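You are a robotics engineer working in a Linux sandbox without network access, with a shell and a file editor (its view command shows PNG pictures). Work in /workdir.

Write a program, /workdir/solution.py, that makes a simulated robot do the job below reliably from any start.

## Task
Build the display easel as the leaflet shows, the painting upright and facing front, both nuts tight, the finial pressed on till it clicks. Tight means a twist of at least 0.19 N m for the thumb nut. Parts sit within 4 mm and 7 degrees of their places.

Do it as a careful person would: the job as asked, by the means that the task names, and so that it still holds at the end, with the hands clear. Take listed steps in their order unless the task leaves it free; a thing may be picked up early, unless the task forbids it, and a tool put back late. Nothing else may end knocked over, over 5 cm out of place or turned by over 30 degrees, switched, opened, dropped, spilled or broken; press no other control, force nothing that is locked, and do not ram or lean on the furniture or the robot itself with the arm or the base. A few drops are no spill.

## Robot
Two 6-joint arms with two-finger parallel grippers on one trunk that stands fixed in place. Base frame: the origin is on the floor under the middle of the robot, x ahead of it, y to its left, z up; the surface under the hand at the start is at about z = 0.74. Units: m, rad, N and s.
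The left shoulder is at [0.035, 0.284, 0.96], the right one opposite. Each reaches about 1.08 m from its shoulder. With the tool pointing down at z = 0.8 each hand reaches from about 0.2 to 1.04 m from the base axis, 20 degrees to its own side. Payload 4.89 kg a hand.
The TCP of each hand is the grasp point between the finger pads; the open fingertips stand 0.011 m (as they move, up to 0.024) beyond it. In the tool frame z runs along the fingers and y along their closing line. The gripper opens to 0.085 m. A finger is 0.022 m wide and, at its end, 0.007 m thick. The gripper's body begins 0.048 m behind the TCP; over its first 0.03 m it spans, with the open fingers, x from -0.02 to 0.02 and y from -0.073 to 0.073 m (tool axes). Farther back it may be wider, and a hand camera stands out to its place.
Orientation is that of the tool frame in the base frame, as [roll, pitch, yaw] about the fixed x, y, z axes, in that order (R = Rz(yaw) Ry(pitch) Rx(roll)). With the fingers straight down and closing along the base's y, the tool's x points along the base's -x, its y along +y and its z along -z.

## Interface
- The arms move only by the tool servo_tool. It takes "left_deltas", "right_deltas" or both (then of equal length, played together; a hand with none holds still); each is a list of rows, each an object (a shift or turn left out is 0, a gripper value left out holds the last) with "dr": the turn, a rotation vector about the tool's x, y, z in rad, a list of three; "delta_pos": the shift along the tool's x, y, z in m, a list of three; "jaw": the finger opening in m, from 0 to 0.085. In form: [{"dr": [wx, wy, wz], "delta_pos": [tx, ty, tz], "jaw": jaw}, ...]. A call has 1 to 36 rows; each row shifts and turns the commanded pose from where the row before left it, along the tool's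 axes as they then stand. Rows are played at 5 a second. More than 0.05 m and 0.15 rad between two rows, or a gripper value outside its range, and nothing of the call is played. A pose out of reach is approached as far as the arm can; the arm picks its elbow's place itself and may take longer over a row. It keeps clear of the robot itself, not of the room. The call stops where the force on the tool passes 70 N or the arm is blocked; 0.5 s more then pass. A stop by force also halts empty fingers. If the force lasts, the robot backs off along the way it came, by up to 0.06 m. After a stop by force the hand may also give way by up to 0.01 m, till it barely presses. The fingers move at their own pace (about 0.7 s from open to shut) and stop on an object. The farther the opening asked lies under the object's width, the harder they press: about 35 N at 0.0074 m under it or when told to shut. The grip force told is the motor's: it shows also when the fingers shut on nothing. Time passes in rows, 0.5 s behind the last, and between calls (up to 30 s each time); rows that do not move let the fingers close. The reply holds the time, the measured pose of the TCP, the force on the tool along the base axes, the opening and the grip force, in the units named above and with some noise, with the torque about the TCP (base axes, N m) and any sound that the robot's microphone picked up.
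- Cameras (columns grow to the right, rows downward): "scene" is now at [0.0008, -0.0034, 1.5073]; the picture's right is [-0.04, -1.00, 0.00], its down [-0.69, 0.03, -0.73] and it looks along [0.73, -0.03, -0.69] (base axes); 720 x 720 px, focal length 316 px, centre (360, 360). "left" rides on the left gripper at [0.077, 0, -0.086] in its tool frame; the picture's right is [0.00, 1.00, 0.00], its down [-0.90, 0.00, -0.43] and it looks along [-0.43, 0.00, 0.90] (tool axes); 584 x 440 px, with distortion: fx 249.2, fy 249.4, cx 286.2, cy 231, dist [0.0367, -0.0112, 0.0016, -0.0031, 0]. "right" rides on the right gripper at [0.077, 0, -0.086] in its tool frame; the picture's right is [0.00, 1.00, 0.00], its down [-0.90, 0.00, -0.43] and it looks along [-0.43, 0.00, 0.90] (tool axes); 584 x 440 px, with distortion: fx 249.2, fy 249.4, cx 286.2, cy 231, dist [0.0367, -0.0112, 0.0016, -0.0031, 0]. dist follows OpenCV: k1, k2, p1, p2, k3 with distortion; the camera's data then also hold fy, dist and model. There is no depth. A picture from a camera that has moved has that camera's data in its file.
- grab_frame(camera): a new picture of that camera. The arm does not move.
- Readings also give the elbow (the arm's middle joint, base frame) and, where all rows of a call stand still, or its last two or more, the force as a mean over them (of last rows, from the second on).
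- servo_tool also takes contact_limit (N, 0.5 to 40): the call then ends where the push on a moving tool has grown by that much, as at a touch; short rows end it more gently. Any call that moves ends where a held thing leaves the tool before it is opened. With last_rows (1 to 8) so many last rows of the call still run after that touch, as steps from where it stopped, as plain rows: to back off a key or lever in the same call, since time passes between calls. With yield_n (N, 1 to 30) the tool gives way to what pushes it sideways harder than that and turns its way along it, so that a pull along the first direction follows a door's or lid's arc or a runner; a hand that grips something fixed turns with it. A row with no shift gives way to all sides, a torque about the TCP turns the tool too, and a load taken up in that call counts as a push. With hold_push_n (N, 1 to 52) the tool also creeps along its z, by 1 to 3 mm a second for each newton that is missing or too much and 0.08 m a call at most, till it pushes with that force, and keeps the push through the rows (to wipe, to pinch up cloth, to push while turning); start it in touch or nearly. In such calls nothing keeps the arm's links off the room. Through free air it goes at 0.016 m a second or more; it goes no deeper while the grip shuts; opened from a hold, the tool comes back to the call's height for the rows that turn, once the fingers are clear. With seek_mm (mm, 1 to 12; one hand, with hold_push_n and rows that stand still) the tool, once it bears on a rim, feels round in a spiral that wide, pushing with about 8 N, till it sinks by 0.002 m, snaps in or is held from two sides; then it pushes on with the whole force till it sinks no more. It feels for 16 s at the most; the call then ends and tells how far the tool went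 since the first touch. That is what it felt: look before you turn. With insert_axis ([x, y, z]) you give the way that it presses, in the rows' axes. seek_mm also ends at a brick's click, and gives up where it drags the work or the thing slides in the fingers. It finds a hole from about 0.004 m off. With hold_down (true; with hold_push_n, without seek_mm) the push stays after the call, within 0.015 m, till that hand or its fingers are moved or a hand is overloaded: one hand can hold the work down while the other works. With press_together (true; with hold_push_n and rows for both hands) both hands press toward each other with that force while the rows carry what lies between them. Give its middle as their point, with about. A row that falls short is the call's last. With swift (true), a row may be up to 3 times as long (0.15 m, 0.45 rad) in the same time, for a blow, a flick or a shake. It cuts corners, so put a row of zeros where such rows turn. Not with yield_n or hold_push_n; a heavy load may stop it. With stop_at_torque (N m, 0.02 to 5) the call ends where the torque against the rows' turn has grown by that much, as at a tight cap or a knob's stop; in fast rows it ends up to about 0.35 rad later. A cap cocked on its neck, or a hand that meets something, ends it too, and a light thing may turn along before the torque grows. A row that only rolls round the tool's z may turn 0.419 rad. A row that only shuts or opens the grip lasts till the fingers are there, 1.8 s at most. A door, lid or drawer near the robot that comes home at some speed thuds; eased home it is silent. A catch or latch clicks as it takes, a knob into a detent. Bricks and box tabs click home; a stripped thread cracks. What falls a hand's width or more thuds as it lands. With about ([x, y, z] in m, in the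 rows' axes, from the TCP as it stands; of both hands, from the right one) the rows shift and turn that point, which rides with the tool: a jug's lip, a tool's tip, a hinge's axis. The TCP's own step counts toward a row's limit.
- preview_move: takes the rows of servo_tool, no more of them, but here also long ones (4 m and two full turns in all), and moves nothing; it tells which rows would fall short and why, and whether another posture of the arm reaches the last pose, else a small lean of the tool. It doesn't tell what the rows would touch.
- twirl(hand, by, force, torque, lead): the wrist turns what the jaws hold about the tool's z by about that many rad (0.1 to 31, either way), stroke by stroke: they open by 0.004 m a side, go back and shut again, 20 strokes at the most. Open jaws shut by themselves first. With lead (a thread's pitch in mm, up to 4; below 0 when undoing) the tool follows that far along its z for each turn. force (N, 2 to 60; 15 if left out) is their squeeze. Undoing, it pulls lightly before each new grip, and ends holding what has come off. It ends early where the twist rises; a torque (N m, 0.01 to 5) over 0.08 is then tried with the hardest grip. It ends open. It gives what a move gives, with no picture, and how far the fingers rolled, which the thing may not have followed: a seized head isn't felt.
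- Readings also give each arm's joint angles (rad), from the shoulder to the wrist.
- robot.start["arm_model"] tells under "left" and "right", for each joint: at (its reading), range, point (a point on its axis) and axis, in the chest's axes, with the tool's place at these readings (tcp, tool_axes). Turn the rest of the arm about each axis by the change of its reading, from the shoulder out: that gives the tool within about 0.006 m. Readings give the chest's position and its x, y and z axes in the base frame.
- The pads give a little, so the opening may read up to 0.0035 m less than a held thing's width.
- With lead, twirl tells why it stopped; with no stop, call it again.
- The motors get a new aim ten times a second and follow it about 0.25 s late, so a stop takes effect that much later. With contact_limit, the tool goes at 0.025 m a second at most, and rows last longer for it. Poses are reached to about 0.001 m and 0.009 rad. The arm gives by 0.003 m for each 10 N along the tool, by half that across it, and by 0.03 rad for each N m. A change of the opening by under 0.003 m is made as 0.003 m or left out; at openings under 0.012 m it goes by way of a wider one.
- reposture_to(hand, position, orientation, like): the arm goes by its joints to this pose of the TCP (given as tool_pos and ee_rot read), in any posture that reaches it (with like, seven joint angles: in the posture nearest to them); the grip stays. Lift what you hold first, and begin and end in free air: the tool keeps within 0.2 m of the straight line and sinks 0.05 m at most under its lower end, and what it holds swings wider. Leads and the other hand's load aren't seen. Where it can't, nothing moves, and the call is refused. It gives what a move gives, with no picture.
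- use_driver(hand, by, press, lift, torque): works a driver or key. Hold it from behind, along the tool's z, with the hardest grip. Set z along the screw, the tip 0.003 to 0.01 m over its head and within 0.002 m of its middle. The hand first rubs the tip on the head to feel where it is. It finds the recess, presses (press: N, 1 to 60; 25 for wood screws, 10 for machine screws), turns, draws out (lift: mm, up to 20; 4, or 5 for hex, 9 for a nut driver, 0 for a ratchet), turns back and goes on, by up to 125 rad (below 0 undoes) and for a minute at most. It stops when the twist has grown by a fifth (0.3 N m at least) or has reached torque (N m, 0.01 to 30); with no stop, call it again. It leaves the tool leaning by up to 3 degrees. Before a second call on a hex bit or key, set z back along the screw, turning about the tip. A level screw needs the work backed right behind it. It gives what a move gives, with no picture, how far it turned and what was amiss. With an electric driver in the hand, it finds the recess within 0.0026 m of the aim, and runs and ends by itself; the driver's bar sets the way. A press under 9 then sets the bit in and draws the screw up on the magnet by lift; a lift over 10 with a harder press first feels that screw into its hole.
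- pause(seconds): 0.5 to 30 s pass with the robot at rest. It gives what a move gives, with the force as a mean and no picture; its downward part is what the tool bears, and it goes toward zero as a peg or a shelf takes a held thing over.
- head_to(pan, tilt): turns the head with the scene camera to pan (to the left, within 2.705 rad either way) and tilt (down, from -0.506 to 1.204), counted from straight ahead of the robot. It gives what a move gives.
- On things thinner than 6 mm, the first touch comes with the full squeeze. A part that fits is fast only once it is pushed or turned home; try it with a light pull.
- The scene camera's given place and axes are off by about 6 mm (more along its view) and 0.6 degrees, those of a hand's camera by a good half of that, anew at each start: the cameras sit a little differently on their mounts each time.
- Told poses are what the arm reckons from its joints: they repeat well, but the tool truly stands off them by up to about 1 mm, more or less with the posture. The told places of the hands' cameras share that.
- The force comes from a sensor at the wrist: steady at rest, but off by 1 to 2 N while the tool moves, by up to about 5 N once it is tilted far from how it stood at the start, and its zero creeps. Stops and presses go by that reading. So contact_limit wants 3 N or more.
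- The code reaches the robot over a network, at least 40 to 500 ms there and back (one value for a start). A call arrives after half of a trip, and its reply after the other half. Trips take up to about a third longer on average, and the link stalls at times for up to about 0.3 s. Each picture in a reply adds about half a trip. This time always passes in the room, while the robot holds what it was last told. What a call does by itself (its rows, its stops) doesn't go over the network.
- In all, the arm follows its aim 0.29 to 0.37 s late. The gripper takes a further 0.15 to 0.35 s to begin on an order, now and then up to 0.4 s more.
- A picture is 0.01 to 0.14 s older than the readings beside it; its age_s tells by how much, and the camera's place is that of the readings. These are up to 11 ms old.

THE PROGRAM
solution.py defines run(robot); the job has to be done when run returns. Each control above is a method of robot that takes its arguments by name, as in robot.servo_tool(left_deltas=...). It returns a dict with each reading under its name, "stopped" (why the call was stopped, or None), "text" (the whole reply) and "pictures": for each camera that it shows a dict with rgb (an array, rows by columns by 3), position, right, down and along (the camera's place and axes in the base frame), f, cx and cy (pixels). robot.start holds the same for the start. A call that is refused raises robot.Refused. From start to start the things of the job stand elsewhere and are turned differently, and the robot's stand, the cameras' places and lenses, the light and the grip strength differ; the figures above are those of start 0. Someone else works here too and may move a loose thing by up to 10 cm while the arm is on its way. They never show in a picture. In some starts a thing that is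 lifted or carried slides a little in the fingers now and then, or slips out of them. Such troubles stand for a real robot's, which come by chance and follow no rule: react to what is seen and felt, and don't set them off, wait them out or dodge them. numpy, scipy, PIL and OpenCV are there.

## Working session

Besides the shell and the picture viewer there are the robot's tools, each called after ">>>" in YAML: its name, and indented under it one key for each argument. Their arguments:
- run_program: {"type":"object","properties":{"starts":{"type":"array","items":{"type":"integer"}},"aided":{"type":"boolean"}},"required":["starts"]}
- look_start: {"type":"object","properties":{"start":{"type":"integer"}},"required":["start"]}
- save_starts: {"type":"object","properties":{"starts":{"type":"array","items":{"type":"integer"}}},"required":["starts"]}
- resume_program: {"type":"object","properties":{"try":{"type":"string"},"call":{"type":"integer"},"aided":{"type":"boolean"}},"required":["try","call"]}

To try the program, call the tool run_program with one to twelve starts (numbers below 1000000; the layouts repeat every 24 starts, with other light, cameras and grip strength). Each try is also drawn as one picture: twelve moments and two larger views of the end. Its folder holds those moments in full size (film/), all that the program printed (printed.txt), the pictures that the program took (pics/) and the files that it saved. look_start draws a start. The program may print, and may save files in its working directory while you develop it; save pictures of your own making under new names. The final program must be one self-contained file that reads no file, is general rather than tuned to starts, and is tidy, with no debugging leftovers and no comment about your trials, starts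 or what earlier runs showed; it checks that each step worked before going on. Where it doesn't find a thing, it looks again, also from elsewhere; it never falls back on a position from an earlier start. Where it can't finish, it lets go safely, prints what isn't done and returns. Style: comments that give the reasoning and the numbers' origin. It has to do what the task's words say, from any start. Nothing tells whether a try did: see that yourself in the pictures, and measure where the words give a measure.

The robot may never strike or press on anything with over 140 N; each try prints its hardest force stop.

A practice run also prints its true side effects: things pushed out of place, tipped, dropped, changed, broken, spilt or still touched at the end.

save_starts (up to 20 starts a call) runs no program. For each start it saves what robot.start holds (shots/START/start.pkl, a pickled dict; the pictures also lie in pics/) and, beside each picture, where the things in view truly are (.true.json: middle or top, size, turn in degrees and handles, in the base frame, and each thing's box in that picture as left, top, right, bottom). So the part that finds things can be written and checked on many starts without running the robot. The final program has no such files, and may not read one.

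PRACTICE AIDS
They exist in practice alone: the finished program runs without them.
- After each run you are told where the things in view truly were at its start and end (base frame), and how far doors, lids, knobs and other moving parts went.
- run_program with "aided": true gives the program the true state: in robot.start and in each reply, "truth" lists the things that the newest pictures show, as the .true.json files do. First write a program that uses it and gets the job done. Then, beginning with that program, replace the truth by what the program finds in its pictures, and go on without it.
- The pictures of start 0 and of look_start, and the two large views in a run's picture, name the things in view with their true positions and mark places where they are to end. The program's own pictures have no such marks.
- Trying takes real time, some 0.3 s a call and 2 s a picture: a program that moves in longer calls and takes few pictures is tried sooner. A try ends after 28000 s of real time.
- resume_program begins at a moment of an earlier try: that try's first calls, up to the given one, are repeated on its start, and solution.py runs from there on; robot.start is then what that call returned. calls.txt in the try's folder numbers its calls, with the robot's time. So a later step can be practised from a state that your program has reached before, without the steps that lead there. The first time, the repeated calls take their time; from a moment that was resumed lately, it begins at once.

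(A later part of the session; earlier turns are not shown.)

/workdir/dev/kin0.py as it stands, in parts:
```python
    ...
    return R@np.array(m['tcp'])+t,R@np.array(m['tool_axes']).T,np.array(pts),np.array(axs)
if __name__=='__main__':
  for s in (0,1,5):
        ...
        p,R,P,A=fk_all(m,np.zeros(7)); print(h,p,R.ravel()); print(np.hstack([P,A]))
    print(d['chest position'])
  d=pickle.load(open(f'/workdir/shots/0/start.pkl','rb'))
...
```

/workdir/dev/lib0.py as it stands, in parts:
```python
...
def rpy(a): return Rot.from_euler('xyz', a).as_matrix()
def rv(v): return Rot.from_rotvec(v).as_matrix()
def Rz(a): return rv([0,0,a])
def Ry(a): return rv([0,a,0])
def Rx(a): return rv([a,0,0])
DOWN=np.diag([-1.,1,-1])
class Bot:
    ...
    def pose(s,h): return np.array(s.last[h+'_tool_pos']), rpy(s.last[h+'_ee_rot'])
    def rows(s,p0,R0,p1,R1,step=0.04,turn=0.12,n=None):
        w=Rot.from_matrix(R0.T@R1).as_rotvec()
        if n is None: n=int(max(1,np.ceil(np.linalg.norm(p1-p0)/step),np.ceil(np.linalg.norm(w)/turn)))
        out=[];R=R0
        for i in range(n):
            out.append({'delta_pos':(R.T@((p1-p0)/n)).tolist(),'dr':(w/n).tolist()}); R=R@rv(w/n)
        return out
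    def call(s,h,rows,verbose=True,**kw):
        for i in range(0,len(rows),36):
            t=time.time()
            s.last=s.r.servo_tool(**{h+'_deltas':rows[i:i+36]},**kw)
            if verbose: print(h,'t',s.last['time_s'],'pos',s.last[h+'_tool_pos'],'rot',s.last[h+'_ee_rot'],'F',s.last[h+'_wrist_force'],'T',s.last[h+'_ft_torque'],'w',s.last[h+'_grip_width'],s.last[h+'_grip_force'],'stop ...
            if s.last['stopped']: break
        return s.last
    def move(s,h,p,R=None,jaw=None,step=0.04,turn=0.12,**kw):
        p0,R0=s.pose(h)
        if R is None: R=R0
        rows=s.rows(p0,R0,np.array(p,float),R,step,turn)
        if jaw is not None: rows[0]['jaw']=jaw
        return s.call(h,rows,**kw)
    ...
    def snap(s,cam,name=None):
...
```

```bash
cd /workdir; cat >> dev/lib0.py <<'E'
CHEST=np.array([0,0,0.96])
MIR=np.diag([1.,-1,1])
def ik(h,p,R,flip=1):
    """joint angles q0,q1,q3,q4,q5,q6 or None"""
    p=np.array(p,float)-CHEST
    if h=='right': p=MIR@p; R=MIR@R@MIR
    W=p-0.242*R[:,2]-[0.06,0.42,0]
    r=np.hypot(W[0],W[1])
    if r<0.134: return None
    q0=-np.arctan2(W[1],W[0])-np.arcsin(0.134/r)
    Q=Rz(q0); W=Q@W; Rp=Q@R; z=Rp[:,2]
    q5=flip*np.arccos(np.clip(-z[1],-1,1)); phi=np.arctan2(-z[0]*flip,-z[2]*flip)
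    x=W[0]-0.1*np.cos(phi); zz=W[2]+0.1*np.sin(phi)
    c=(x*x+zz*zz-0.425**2-0.392**2)/(2*0.425*0.392)
    if abs(c)>1: return None
    q3=np.arccos(c); q1=np.arctan2(x,zz)-np.arctan2(0.392*np.sin(q3),0.425+0.392*np.cos(q3))
    q4=q1+q3-phi
    M=(Ry(phi)@Rx(q5)).T@Rp@np.array([[-1,0,0],[0,0,-1],[0,-1,0.]]).T
    q6=np.arctan2(M[0,2],M[0,0])
    return np.array([q0,q1,q3,q4,q5,q6])
CAMP=np.array([0.077,0,-0.086]); _a=np.arctan2(0.4305,0.9026)
CAMR=np.array([[0,1,0],[-np.cos(_a),0,-np.sin(_a)],[-np.sin(_a),0,np.cos(_a)]]).T
def look(target,dist,yaw=0,tilt=0):
    """tool pose whose camera axis hits target; tilt = tool's forward tilt"""
    R=Rz(yaw)@Ry(-tilt)@DOWN
    c=np.array(target)-dist*(R@CAMR[:,2])
    return c-R@CAMP,R
E
cat > dev/t.py <<'E'
from lib0 import *
print(ik('left',[0.9993, -0.0003, 0.95],rpy([3.14, 0.906, -3.14])),[0.354, 1.229, 0.0, 0.546, 2.649, 1.85, 0.225])
print(ik('right',[0.595, -0.2162, 1.0058],rpy([-3.142, -0.002, 3.142])),[0.127, 0.204, 0.0, 1.7, 1.902, 1.571, 0.127])
import json
for s in range(24):
    j=json.load(open(f'/workdir/shots/{s}/pics/000_scene.true.json'))
E
cd dev; python3 t.py; cd ..
cat > solution.py <<'E'
import sys; sys.path.insert(0,'/workdir/dev')
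from lib0 import *
def run(robot):
    b=Bot(robot)
    def view(h,name,t,d,yaw=0,tilt=0):
        p,R=look(t,d,yaw,tilt); q=ik(h,p,R)
        print(name,p,q)
        if q is None or q[2]<0.15: print('unreachable'); return
        p0,R0=b.pose(h)
        if np.linalg.norm(p-p0)>0.15 or Rot.from_matrix(R0.T@R).magnitude()>0.5:
            m=(p+p0)/2; m[2]=max(p[2],p0[2],0.88)
            Rm=R0@rv(Rot.from_matrix(R0.T@R).as_rotvec()/2)
            b.call(h,b.rows(p0,R0,m,Rm)+b.rows(m,Rm,p,R))
        else: b.move(h,p,R)
        b.snap(h,name)
    b.move('right',[0.55,-0.45,1.0])
    L='left'
    view(L,'leafA',[1.16,0.13,0.90],0.15,-0.19,0.8)
    view(L,'leafB',[1.14,-0.03,0.90],0.15,-0.19,0.8)
    view(L,'leafC',[1.12,0.06,0.81],0.15,-0.19,0.6)
    view(L,'leafD',[1.10,-0.04,0.80],0.15,-0.19,0.6)
    view(L,'finial0',[1.026,0.382,0.755],0.165,0,0.1)
    view(L,'finial1',[1.026,0.382,0.755],0.165,0,0.6)
    view(L,'masttip',[0.96,0.306,0.755],0.165,0,0.0)
    view(L,'nut0',[0.83,0.32,0.755],0.15,0,-0.4)
    view(L,'stud',[0.84,0.2,0.755],0.15,0,-0.4)
    view(L,'hole',[0.68,0.17,0.755],0.15,0,-0.4)
    view(L,'posts',[0.78,0.2,0.755],0.25,0,-0.3)
    view(L,'base0',[0.775,0.0,0.772],0.15,0,-0.4)
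    view(L,'base1',[0.775,-0.03,0.772],0.24,0,-0.3)
    view(L,'base2',[0.775,0.0,0.772],0.16,-1.35,0.0)
    b.move('left',[0.6,0.4,1.0],DOWN)
    H='right'
    view(H,'ledge0',[0.713,-0.272,0.76],0.16,0,-0.44)
    view(H,'ledge1',[0.713,-0.272,0.76],0.17,0,0.4)
    view(H,'ledge2',[0.70,-0.38,0.755],0.17,1.43,0.6)
    view(H,'rail0',[0.794,-0.305,0.752],0.16,0,-0.44)
    view(H,'clamp0',[0.86,-0.219,0.764],0.17,0,-0.2)
    view(H,'clamp1',[0.871,-0.219,0.755],0.18,1.57,0.5)
    view(H,'peg0',[0.96,-0.37,0.755],0.17,0,0)
    view(H,'peg1',[0.96,-0.38,0.755],0.17,1.57,0.5)
    view(H,'paint0',[0.971,-0.204,0.80],0.22,0,0.6)
    view(H,'paint1',[0.971,-0.23,0.80],0.22,1.4,0.4)
    b.move('right',[0.55,-0.45,1.0],DOWN)
    b.snap('scene')
E
```

```text
[0.3555 1.2297 0.5455 2.6489 1.8511 0.2263] [0.354, 1.229, 0.0, 0.546, 2.649, 1.85, 0.225]
[0.1274 0.2051 1.6986 1.9018 1.5701 0.127 ] [0.127, 0.204, 0.0, 1.7, 1.902, 1.571, 0.127]
```

>>> run_program:
  starts: [0]

```text
start 0: the program ran to its end; ended at 61 s after 36 calls; force stops 0; side effects: none; picture: runs/005_start0/film.png
truly, at the start (base frame, m): easel base middle [0.78, -0.03, 0.756], turned 13.0 degrees; easel upright middle [0.732, 0.135, 0.747], turned -86.0 degrees; easel upright middle [0.766, 0.222, 0.747], turned -71.0 degrees; easel mast middle [0.874, 0.306, 0.747], turned -91.0 degrees; ledge peg middle [0.97, -0.345, 0.751], turned -90.0 degrees; ledge peg middle [0.97, -0.393, 0.751], turned -90.0 degrees; easel ledge middle [0.713, -0.272, 0.751], turned -98.0 degrees; lighthouse painting middle [0.971, -0.204, 0.797], turned -83.0 degrees; canvas clamp middle [0.871, -0.219, 0.752], turned -85.0 degrees; easel top rail middle [0.794, -0.305, 0.746], turned -89.0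 degrees; thumb nut middle [0.735, 0.353, 0.747], turned -45.0 degrees; thumb nut middle [0.831, 0.351, 0.747], turned -79.0 degrees; mast finial middle [1.026, 0.382, 0.754], turned -127.0 degrees
truly, at the end (base frame, m): easel base middle [0.78, -0.03, 0.756], turned 13.0 degrees; easel upright middle [0.732, 0.135, 0.747], turned -86.0 degrees; easel upright middle [0.766, 0.222, 0.747], turned -71.0 degrees; easel mast middle [0.874, 0.306, 0.747], turned -91.0 degrees; ledge peg middle [0.97, -0.345, 0.751], turned -90.0 degrees; ledge peg middle [0.97, -0.393, 0.751], turned -90.0 degrees; easel ledge middle [0.713, -0.272, 0.751], turned -98.0 degrees; lighthouse painting middle [0.971, -0.204, 0.797], turned -83.0 degrees; canvas clamp middle [0.871, -0.219, 0.752], turned -85.0 degrees; easel top rail middle [0.794, -0.305, 0.746], turned -89.0 degrees; thumb nut middle [0.735, 0.353, 0.747], turned -45.0 degrees; thumb nut middle [0.831, 0.351, 0.747], turned -79.0 degrees; mast finial middle [1.026, 0.382, 0.754], turned -127.0 degrees
t [3.14, 0.606, -1.717] F [0.5, 0.6, 1.2] T [-0.08, 0.15, 0.05] w 0.0853 0.0 stop None q [-0.424, 0.602, 0.0, 1.763, 2.176, 0.993, -1.906] real 2.9
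snap ledge2 right real 2.2
rail0 [ 0.8262 -0.305   0.8014] [-0.0219  1.1608  0.5804  1.3013  1.5801 -0.0198]
right t 35.4 pos [0.8262, -0.3055, 0.8007] rot [-3.133, -0.436, 3.14] F [-1.3, -0.9, 0.4] T [0.13, -0.17, -0.05] w 0.0853 0.1 stop None q [-0.021, 1.157, 0.0, 0.59, 1.311, 1.587, -0.016] real 3.6
snap rail0 right real 1.1
clamp0 [ 0.8771 -0.219   0.8293] [0.0768 1.164  0.5138 1.4783 1.5555 0.0753]
right t 37.0 pos [0.8772, -0.2186, 0.8294] rot [-3.142, -0.206, -3.141] F [-0.7, -0.9, -0.4] T [0.12, -0.08, -0.04] w 0.0853 0.0 stop None q [0.077, 1.171, 0.0, 0.496, 1.463, 1.555, 0.075] real 1.4
snap clamp0 right real 1.6
clamp1 [ 0.871  -0.2561  0.8219] [-0.1067  0.9526  1.0563  1.9512  1.0739 -1.6914]
right t 41.5 pos [0.8714, -0.2564, 0.8217] rot [-3.136, 0.503, -1.569] F [-0.1, 0.2, 1.3] T [-0.06, 0.05, -0.01] w 0.0853 0.0 stop None q [-0.108, 0.951, 0.0, 1.061, 1.958, 1.07, -1.693] real 4.3
snap clamp1 right real 1.4
peg0 [ 0.9638 -0.37    0.8224] [-0.0933  1.2563  0.3835  1.6398  1.5708 -0.0933]
right t 45.4 pos [0.9632, -0.3704, 0.8229] rot [3.138, -0.002, 3.138] F [-0.1, -0.2, 0.3] T [0.02, -0.01, 0.0] w 0.0853 0.0 stop None q [-0.094, 1.255, 0.0, 0.384, 1.637, 1.567, -0.091] real 3.5
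snap peg0 right real 1.8
peg1 [ 0.96  -0.409  0.816] [-0.2646  1.2791  0.3933  1.5308  1.0896 -1.8694]
right t 49.3 pos [0.9603, -0.4087, 0.816] rot [-3.138, 0.499, -1.569] F [-0.4, 0.3, 1.8] T [-0.09, 0.02, -0.02] w 0.0853 0.1 stop None q [-0.264, 1.274, 0.0, 0.403, 1.539, 1.089, -1.869] real 3.5
snap peg1 right real 1.2
paint0 [ 0.8928 -0.204   0.8829] [0.116  0.822  1.3536 2.7724 1.6362 0.0958]
right t 53.1 pos [0.892, -0.2042, 0.8821] rot [-3.136, 0.602, -3.138] F [1.8, 1.1, 0.5] T [-0.1, 0.25, -0.09] w 0.0853 0.1 stop None q [0.117, 0.822, 0.0, 1.358, 2.777, 1.641, 0.094] real 3.6
snap paint0 right real 1.8
paint1 [ 0.9608 -0.2893  0.8968] [-0.1091  1.1289  0.5048  1.6598  1.1716 -1.5039]
right t 56.6 pos [0.9615, -0.2892, 0.8959] rot [3.135, 0.403, -1.744] F [-0.6, -0.1, 0.7] T [0.01, -0.01, -0.03] w 0.0853 0.1 stop None q [-0.11, 1.14, 0.0, 0.485, 1.644, 1.168, -1.506] real 3.0
snap paint1 right real 1.3
right t 60.3 pos [0.5494, -0.4503, 1.0] rot [-3.14, 0.003, 3.14] F [0.1, 0.5, -0.1] T [-0.06, 0.01, 0.0] w 0.0853 0.0 stop None q [-0.337, 0.014, 0.0, 1.93, 1.948, 1.573, -0.335] real 3.4
snap 017 scene real 2.3
```

```bash
cd /workdir; grep -B1 unreach runs/005_start0/printed.txt; cat > dev/mont.py <<'E'
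import sys,pickle,cv2,numpy as np,glob
def load(run,name):
    return pickle.load(open(glob.glob(f'/workdir/runs/{run}*/snap_{name}_*.pkl')[0],'rb'))
def mont(ims,cols,out='/workdir/dev/a.png'):
    h=max(i.shape[0] for i in ims); w=max(i.shape[1] for i in ims)
    ims=[cv2.copyMakeBorder(i,0,h-i.shape[0],0,w-i.shape[1],cv2.BORDER_CONSTANT) for i in ims]
    while len(ims)%cols: ims.append(np.zeros_like(ims[0]))
    cv2.imwrite(out,np.vstack([np.hstack(ims[i:i+cols]) for i in range(0,len(ims),cols)]))
if __name__=='__main__':
    run=sys.argv[1]; sc=float(sys.argv[2]); cols=int(sys.argv[3]); ims=[]
    for n in sys.argv[4:]:
        crop=None
        if ':' in n: n,c=n.split(':'); crop=list(map(int,c.split(',')))
        d=load(run,n); im=d['rgb'][:,:,::-1]
        if crop: im=im[crop[1]:crop[3],crop[0]:crop[2]]
        if 'dist' in d: im=im[::-1,::-1]
        im=cv2.resize(np.ascontiguousarray(im),None,fx=sc,fy=sc,interpolation=cv2.INTER_CUBIC)
        cv2.putText(im,n,(5,18),0,0.6,(0,255,0),2); ims.append(im)
    mont(ims,cols)
E
ls runs/005_start0/*.pkl; python3 dev/mont.py 005 1.5 2 ledge0 ledge1 ledge2 rail0
```

```text
leafA [1.1337 0.1351 0.9433] None
unreachable
leafB [ 1.1137 -0.0249  0.9433] None
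unreachable
leafC [1.1027 0.0633 0.8578] None
unreachable
leafD [ 1.0827 -0.0367  0.8478] None
unreachable
finial0 [1.0257 0.382  0.8182] None
unreachable
--
stud [0.8707 0.2    0.7957] None
unreachable
--
base0 [0.8057 0.     0.8127] None
unreachable
base1 [ 0.7885 -0.03    0.9046] None
unreachable
runs/005_start0/snap_017_scene.pkl
runs/005_start0/snap_base2_left.pkl
runs/005_start0/snap_clamp0_right.pkl
runs/005_start0/snap_clamp1_right.pkl
runs/005_start0/snap_finial1_left.pkl
runs/005_start0/snap_hole_left.pkl
runs/005_start0/snap_ledge0_right.pkl
runs/005_start0/snap_ledge1_right.pkl
runs/005_start0/snap_ledge2_right.pkl
runs/005_start0/snap_masttip_left.pkl
runs/005_start0/snap_nut0_left.pkl
runs/005_start0/snap_paint0_right.pkl
runs/005_start0/snap_paint1_right.pkl
runs/005_start0/snap_peg0_right.pkl
runs/005_start0/snap_peg1_right.pkl
runs/005_start0/snap_posts_left.pkl
runs/005_start0/snap_rail0_right.pkl
```

View /workdir/dev/a.png

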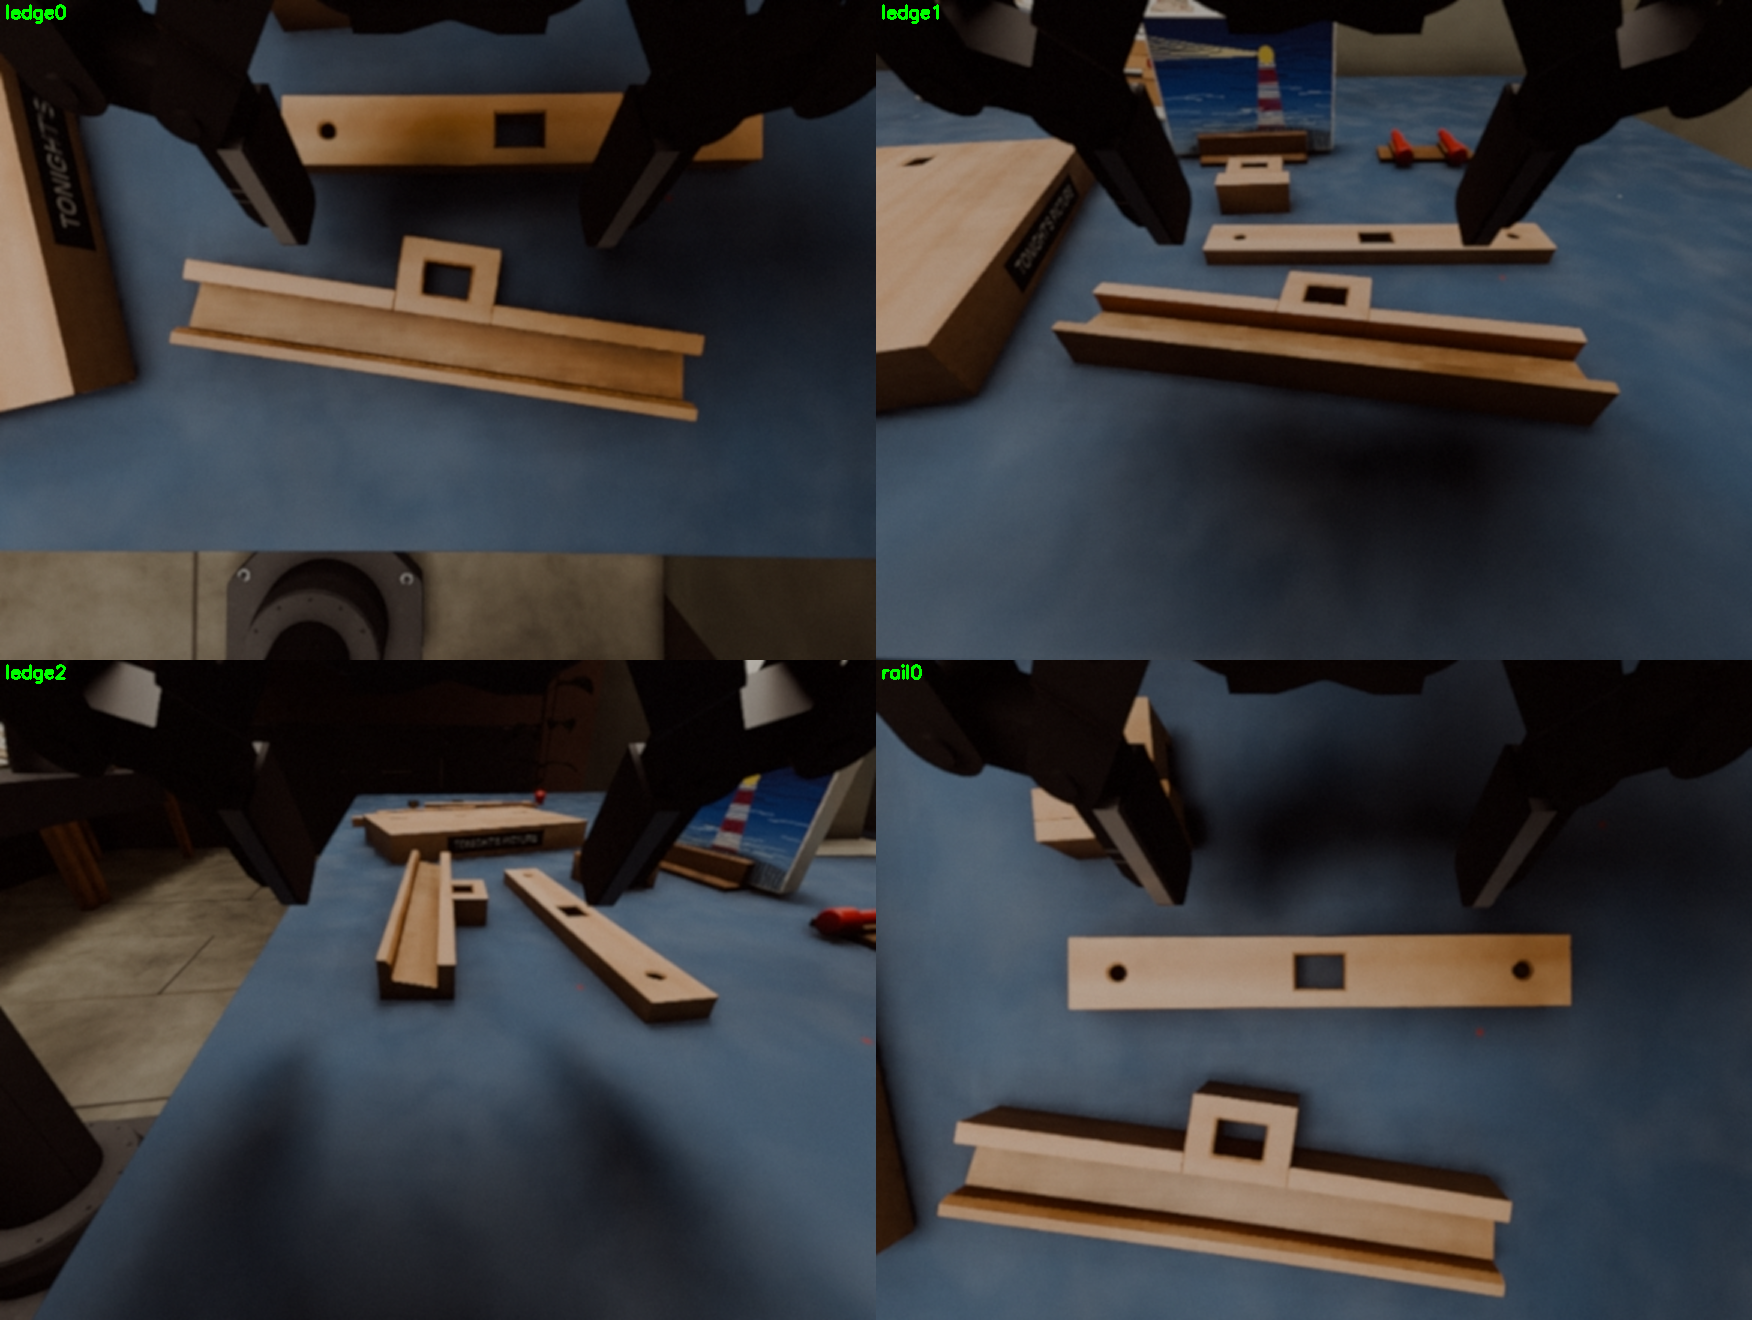

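```bash
cd /workdir; python3 dev/mont.py 005 2.2 3 clamp0:160,110,440,330 clamp1:160,110,440,330 peg0:160,110,440,330 peg1:160,110,440,330 finial1:160,110,440,330 masttip:160,110,440,330 nut0:160,110,440,330 hole:160,110,440,330 base2:160,110,440,330; cp dev/a.png dev/b.png;  python3 dev/mont.py 005 1.4 2 paint0 paint1 posts base2
```

```text
(no output)
```

View /workdir/dev/b.png

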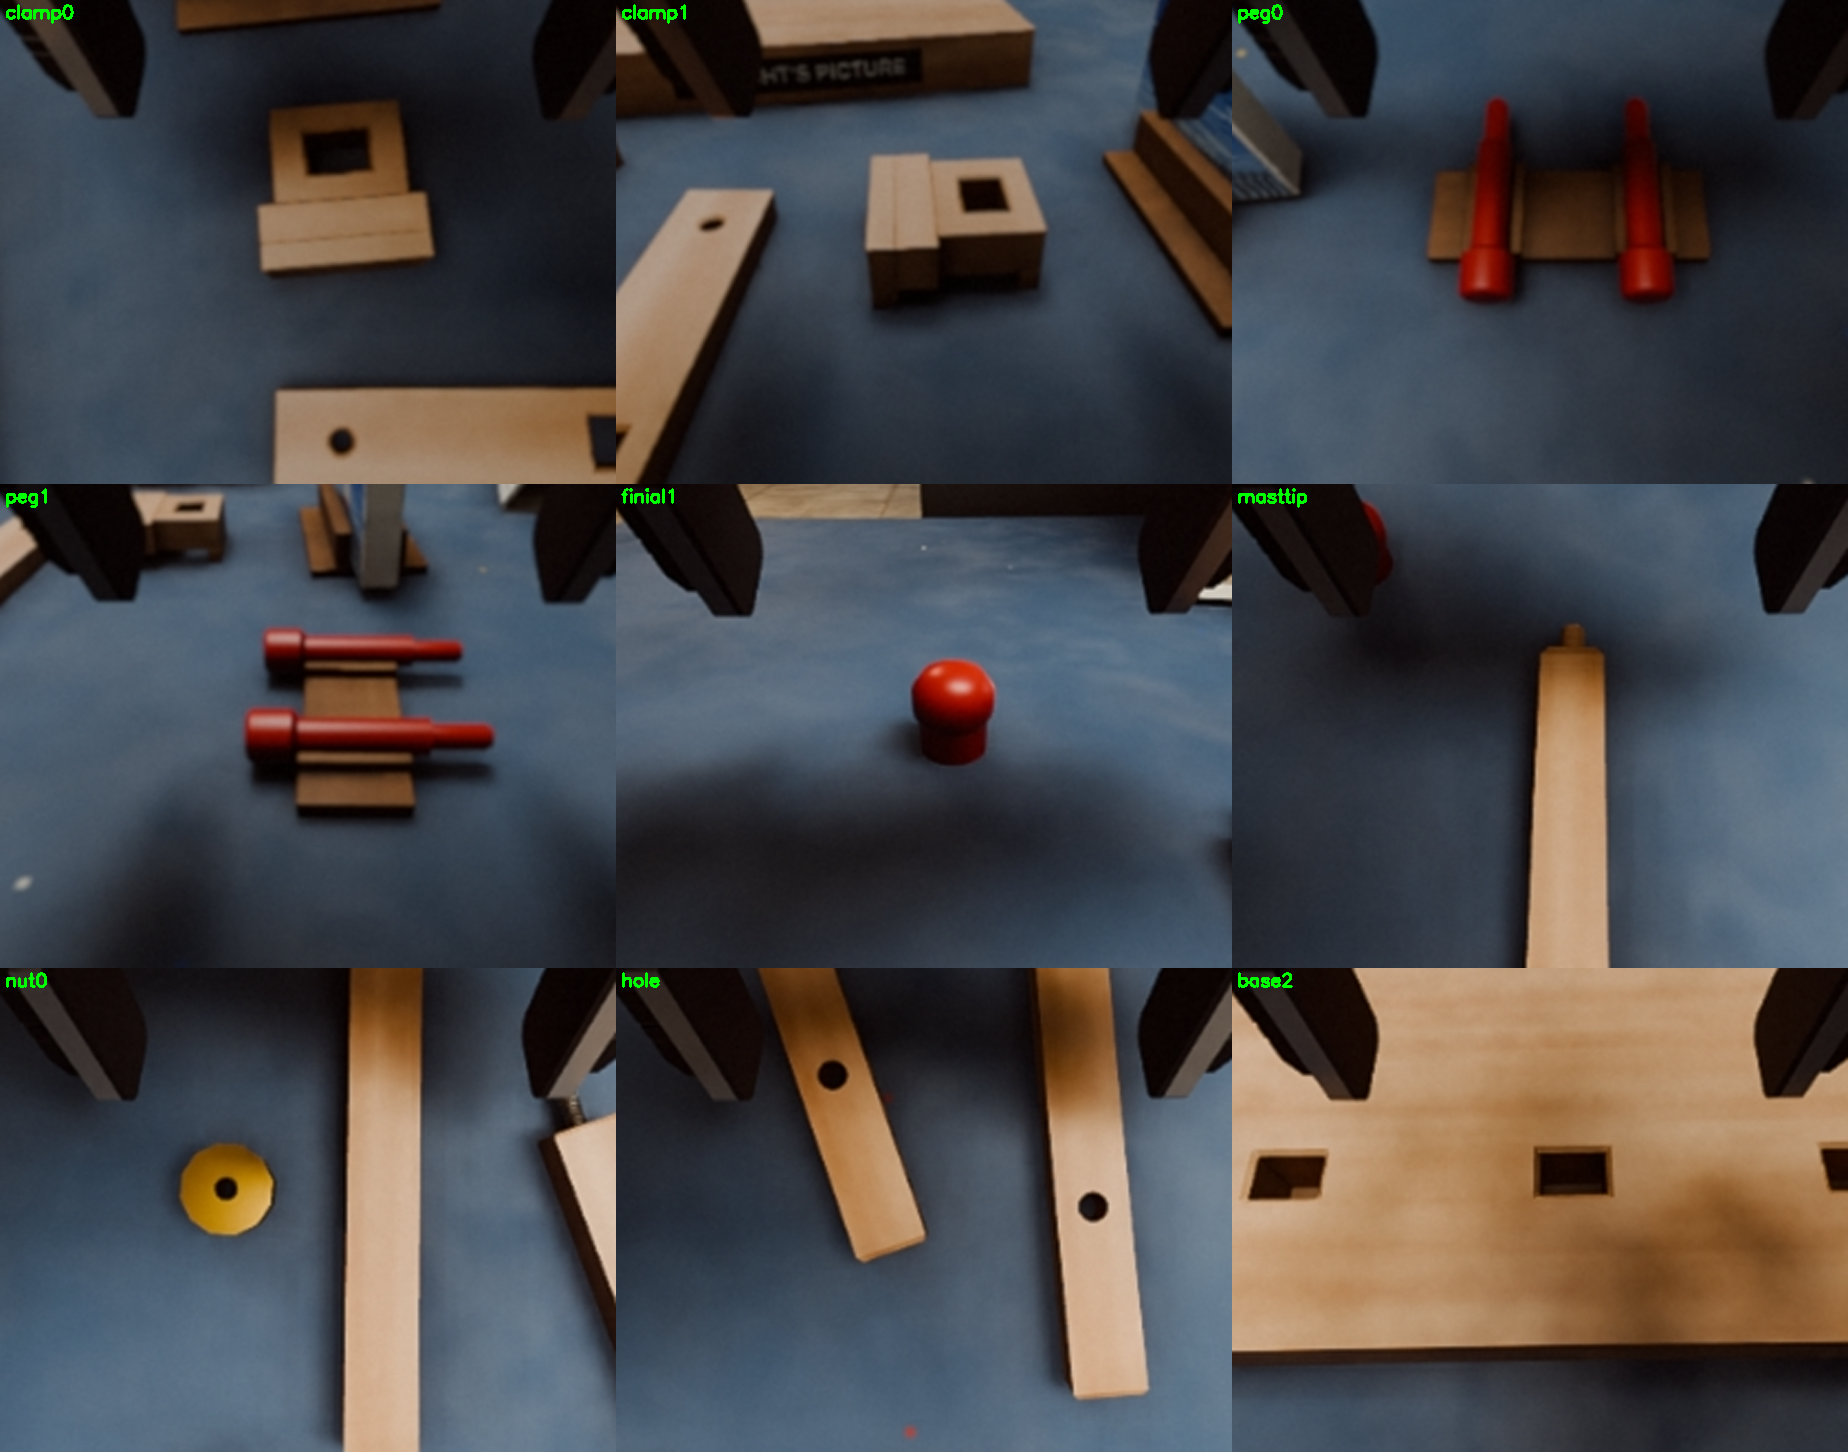

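View /workdir/dev/a.png

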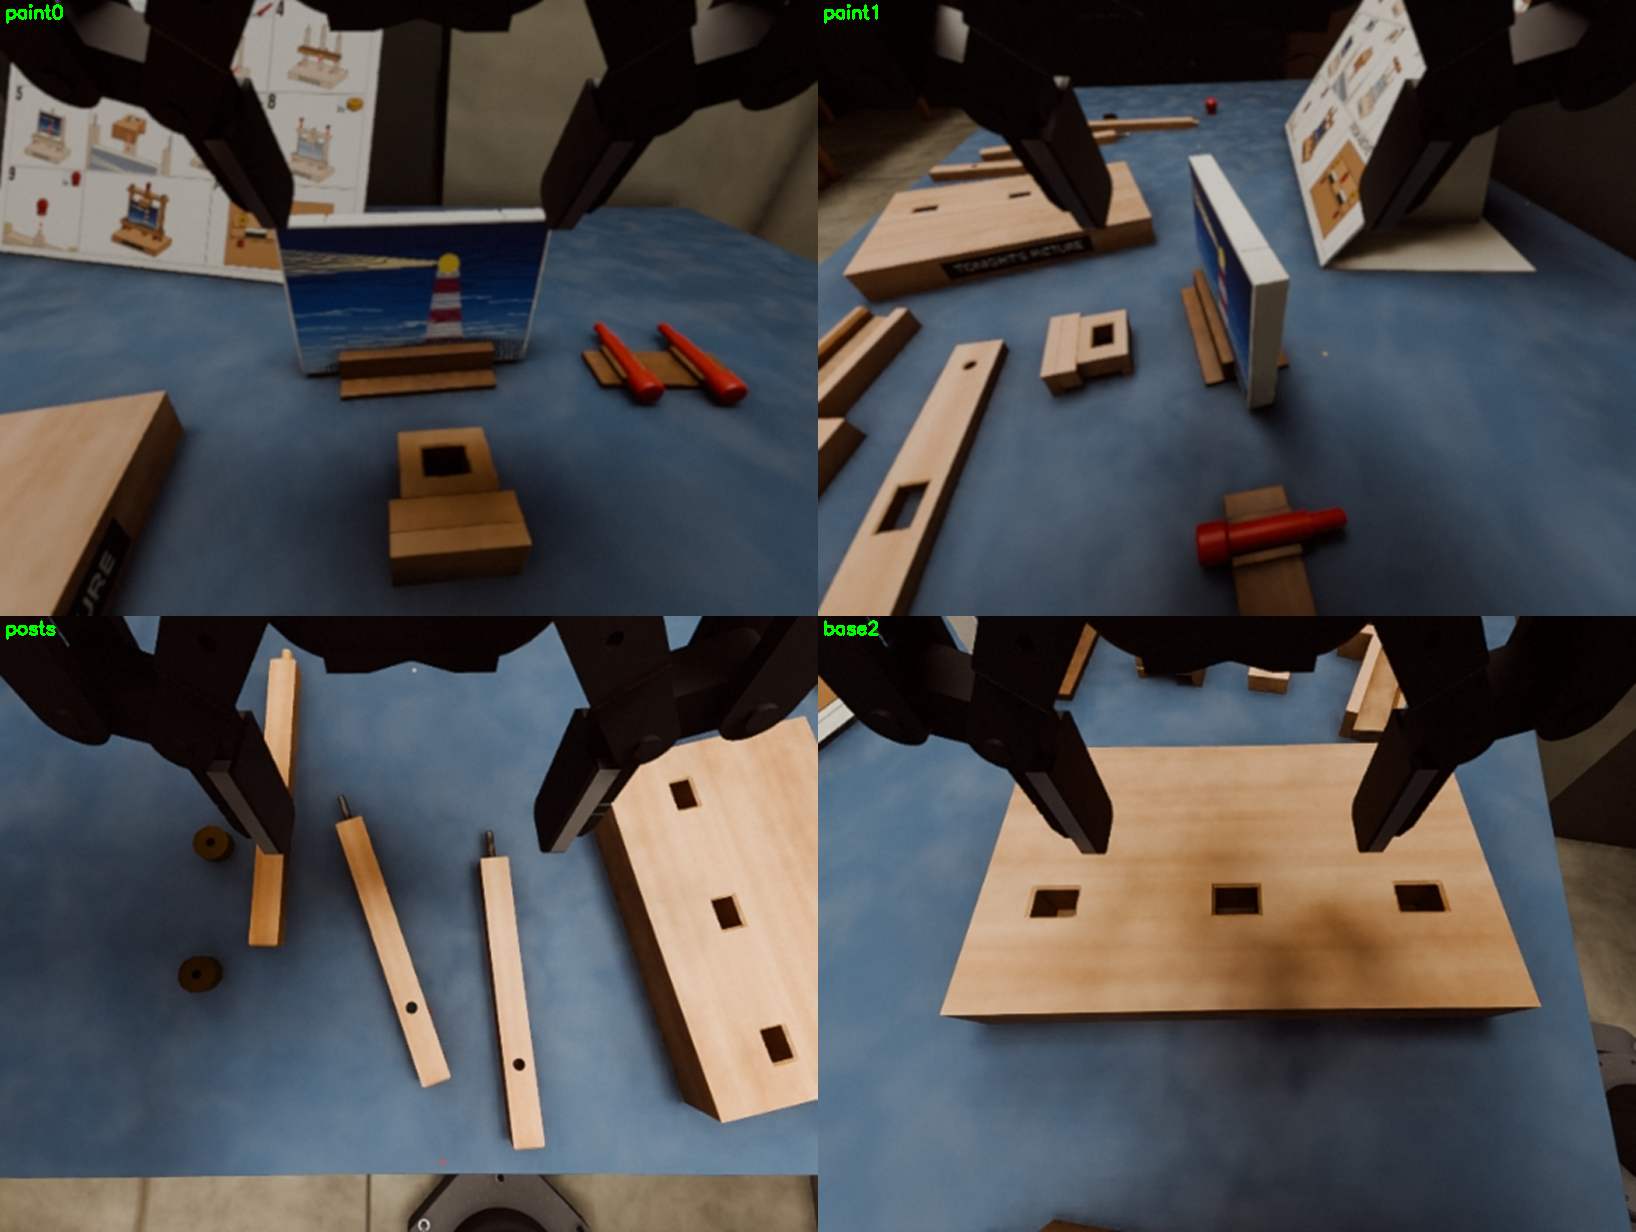

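```bash
cd /workdir; cat > dev/ortho.py <<'E'
from mont import *
def proj(d,P):
    P=np.asarray(P,float)-d['position']
    z=P@d['along']; x=P@d['right']/z; y=P@d['down']/z
    if 'dist' in d:
        k1,k2,p1,p2,k3=d['dist']; r2=x*x+y*y; g=1+k1*r2+k2*r2*r2
        x,y=x*g+2*p1*x*y+p2*(r2+2*x*x), y*g+p1*(r2+2*y*y)+2*p2*x*y
    return np.stack([d['f']*x+d['cx'],d.get('fy',d['f'])*y+d['cy']],-1)
def ortho(d,o,u,v,ur,vr,sc=6,grid=True,gain=1):
    us=np.arange(ur[0]*sc,ur[1]*sc)/sc; vs=np.arange(vr[1]*sc,vr[0]*sc,-1)/sc
    P=np.array(o)+us[None,:,None]*1e-3*np.array(u)+vs[:,None,None]*1e-3*np.array(v)
    uv=proj(d,P).astype(np.float32)
    im=cv2.remap(np.ascontiguousarray(d['rgb'][:,:,::-1]),uv[...,0],uv[...,1],cv2.INTER_CUBIC)
    im=np.clip(im*float(gain),0,255).astype(np.uint8)
    if grid:
        for a in range(int(np.ceil(ur[0]/5))*5,int(ur[1]),5):
            for b in range(int(np.ceil(vr[0]/5))*5,int(vr[1]),5):
                x=int((a-ur[0])*sc);y=int((vr[1]-b)*sc); big=a%10==0 and b%10==0
                cv2.drawMarker(im,(x,y),(0,255,0) if big else (255,255,0),cv2.MARKER_CROSS,5 if big else 2)
        for a in range(int(np.ceil(ur[0]/10))*10,int(ur[1]),10): cv2.putText(im,str(a),(int((a-ur[0])*sc)-8,im.shape[0]-3),0,0.35,(255,255,255))
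        for b in range(int(np.ceil(vr[0]/10))*10,int(vr[1]),10): cv2.putText(im,str(b),(0,int((vr[1]-b)*sc)+4),0,0.35,(255,255,255))
    return im
def flat(d,c,yaw,ur,vr,sc=6,**k):
    a=np.radians(yaw); return ortho(d,c,[np.cos(a),np.sin(a),0],[-np.sin(a),np.cos(a),0],ur,vr,sc,**k)
def stack(ims,out='/workdir/dev/a.png'):
    w=max(i.shape[1] for i in ims)
    cv2.imwrite(out,np.vstack([cv2.copyMakeBorder(i,0,4,0,w-i.shape[1],cv2.BORDER_CONSTANT) for i in ims]))
def row(ims):
    h=max(i.shape[0] for i in ims)
    return np.hstack([cv2.copyMakeBorder(i,0,h-i.shape[0],0,4,cv2.BORDER_CONSTANT) for i in ims])
E
cd dev; cat > t.py <<'E'
from ortho import *
L=lambda n:load('005',n)
stack([flat(L('ledge0'),[0.713,-0.272,0.762],-98,(-120,120),(-38,38),7),
flat(L('rail0'),[0.794,-0.305,0.752],-89,(-120,120),(-22,22),7),
flat(L('base2'),[0.78,-0.03,0.772],13,(-128,128),(10,82),6.5)])
E
python3 t.py
```

```text
(no output)
```

View /workdir/dev/a.png

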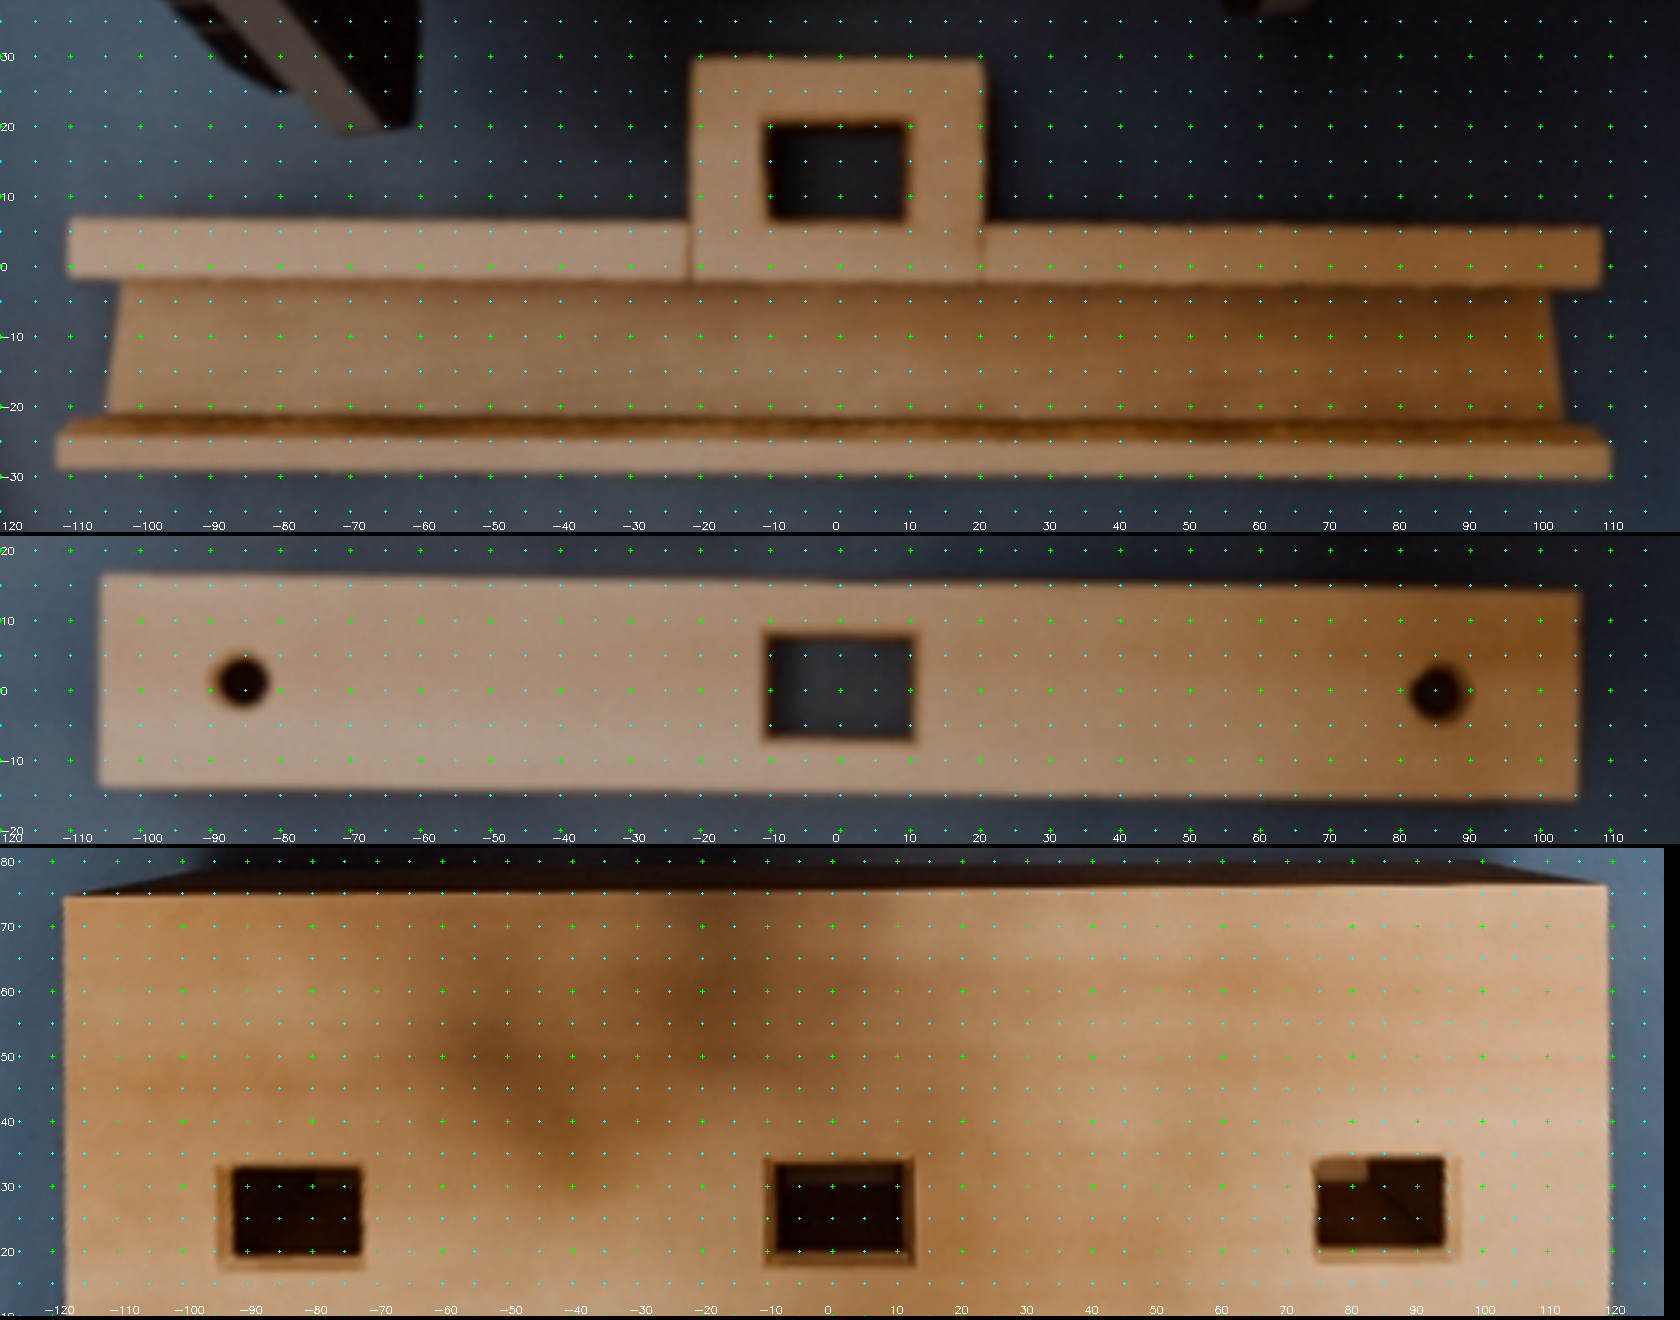

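```bash
cd /workdir/dev; cat > t.py <<'E'
from ortho import *
L=lambda n:load('005',n)
stack([flat(L('posts'),[0.732,0.135,0.754],4,(-120,120),(-18,18),7),
row([flat(L('hole'),[0.732,0.135,0.754],4,(-120,-40),(-18,18),8),flat(L('masttip'),[0.874,0.306,0.754],-1,(70,130),(-18,18),8),flat(L('masttip'),[0.874,0.306,0.747],-1,(70,130),(-18,18),8)]),
row([flat(L('clamp0'),[0.871,-0.219,0.764],-85,(-35,35),(-35,35),8,gain=1.4),
ortho(L('clamp1'),[0.871+0.0023,-0.219-0.0259,0.74],[np.cos(.087),np.sin(.087),0],[0,0,1],(-35,35),(-10,40),8,gain=3),
ortho(L('clamp1'),[0.871+0.0018,-0.219-0.0209,0.74],[np.cos(.087),np.sin(.087),0],[0,0,1],(-35,35),(-10,40),8,gain=3)]),
row([flat(L('peg1'),[0.97,-0.393,0.751],0,(-45,45),(-20,20),8,gain=1.5),
ortho(L('finial1'),[1.026,0.382,0.74],[0,-1,0],[0.5,0,0.866],(-20,20),(-10,35),8),
ortho(L('ledge2'),[0.713-0.0153,-0.272-0.1089,0.74],[0.990,-0.139,0],[0,0,1],(-38,20),(-10,32),8,gain=2.5)])])
E
python3 t.py
```

```text
(no output)
```

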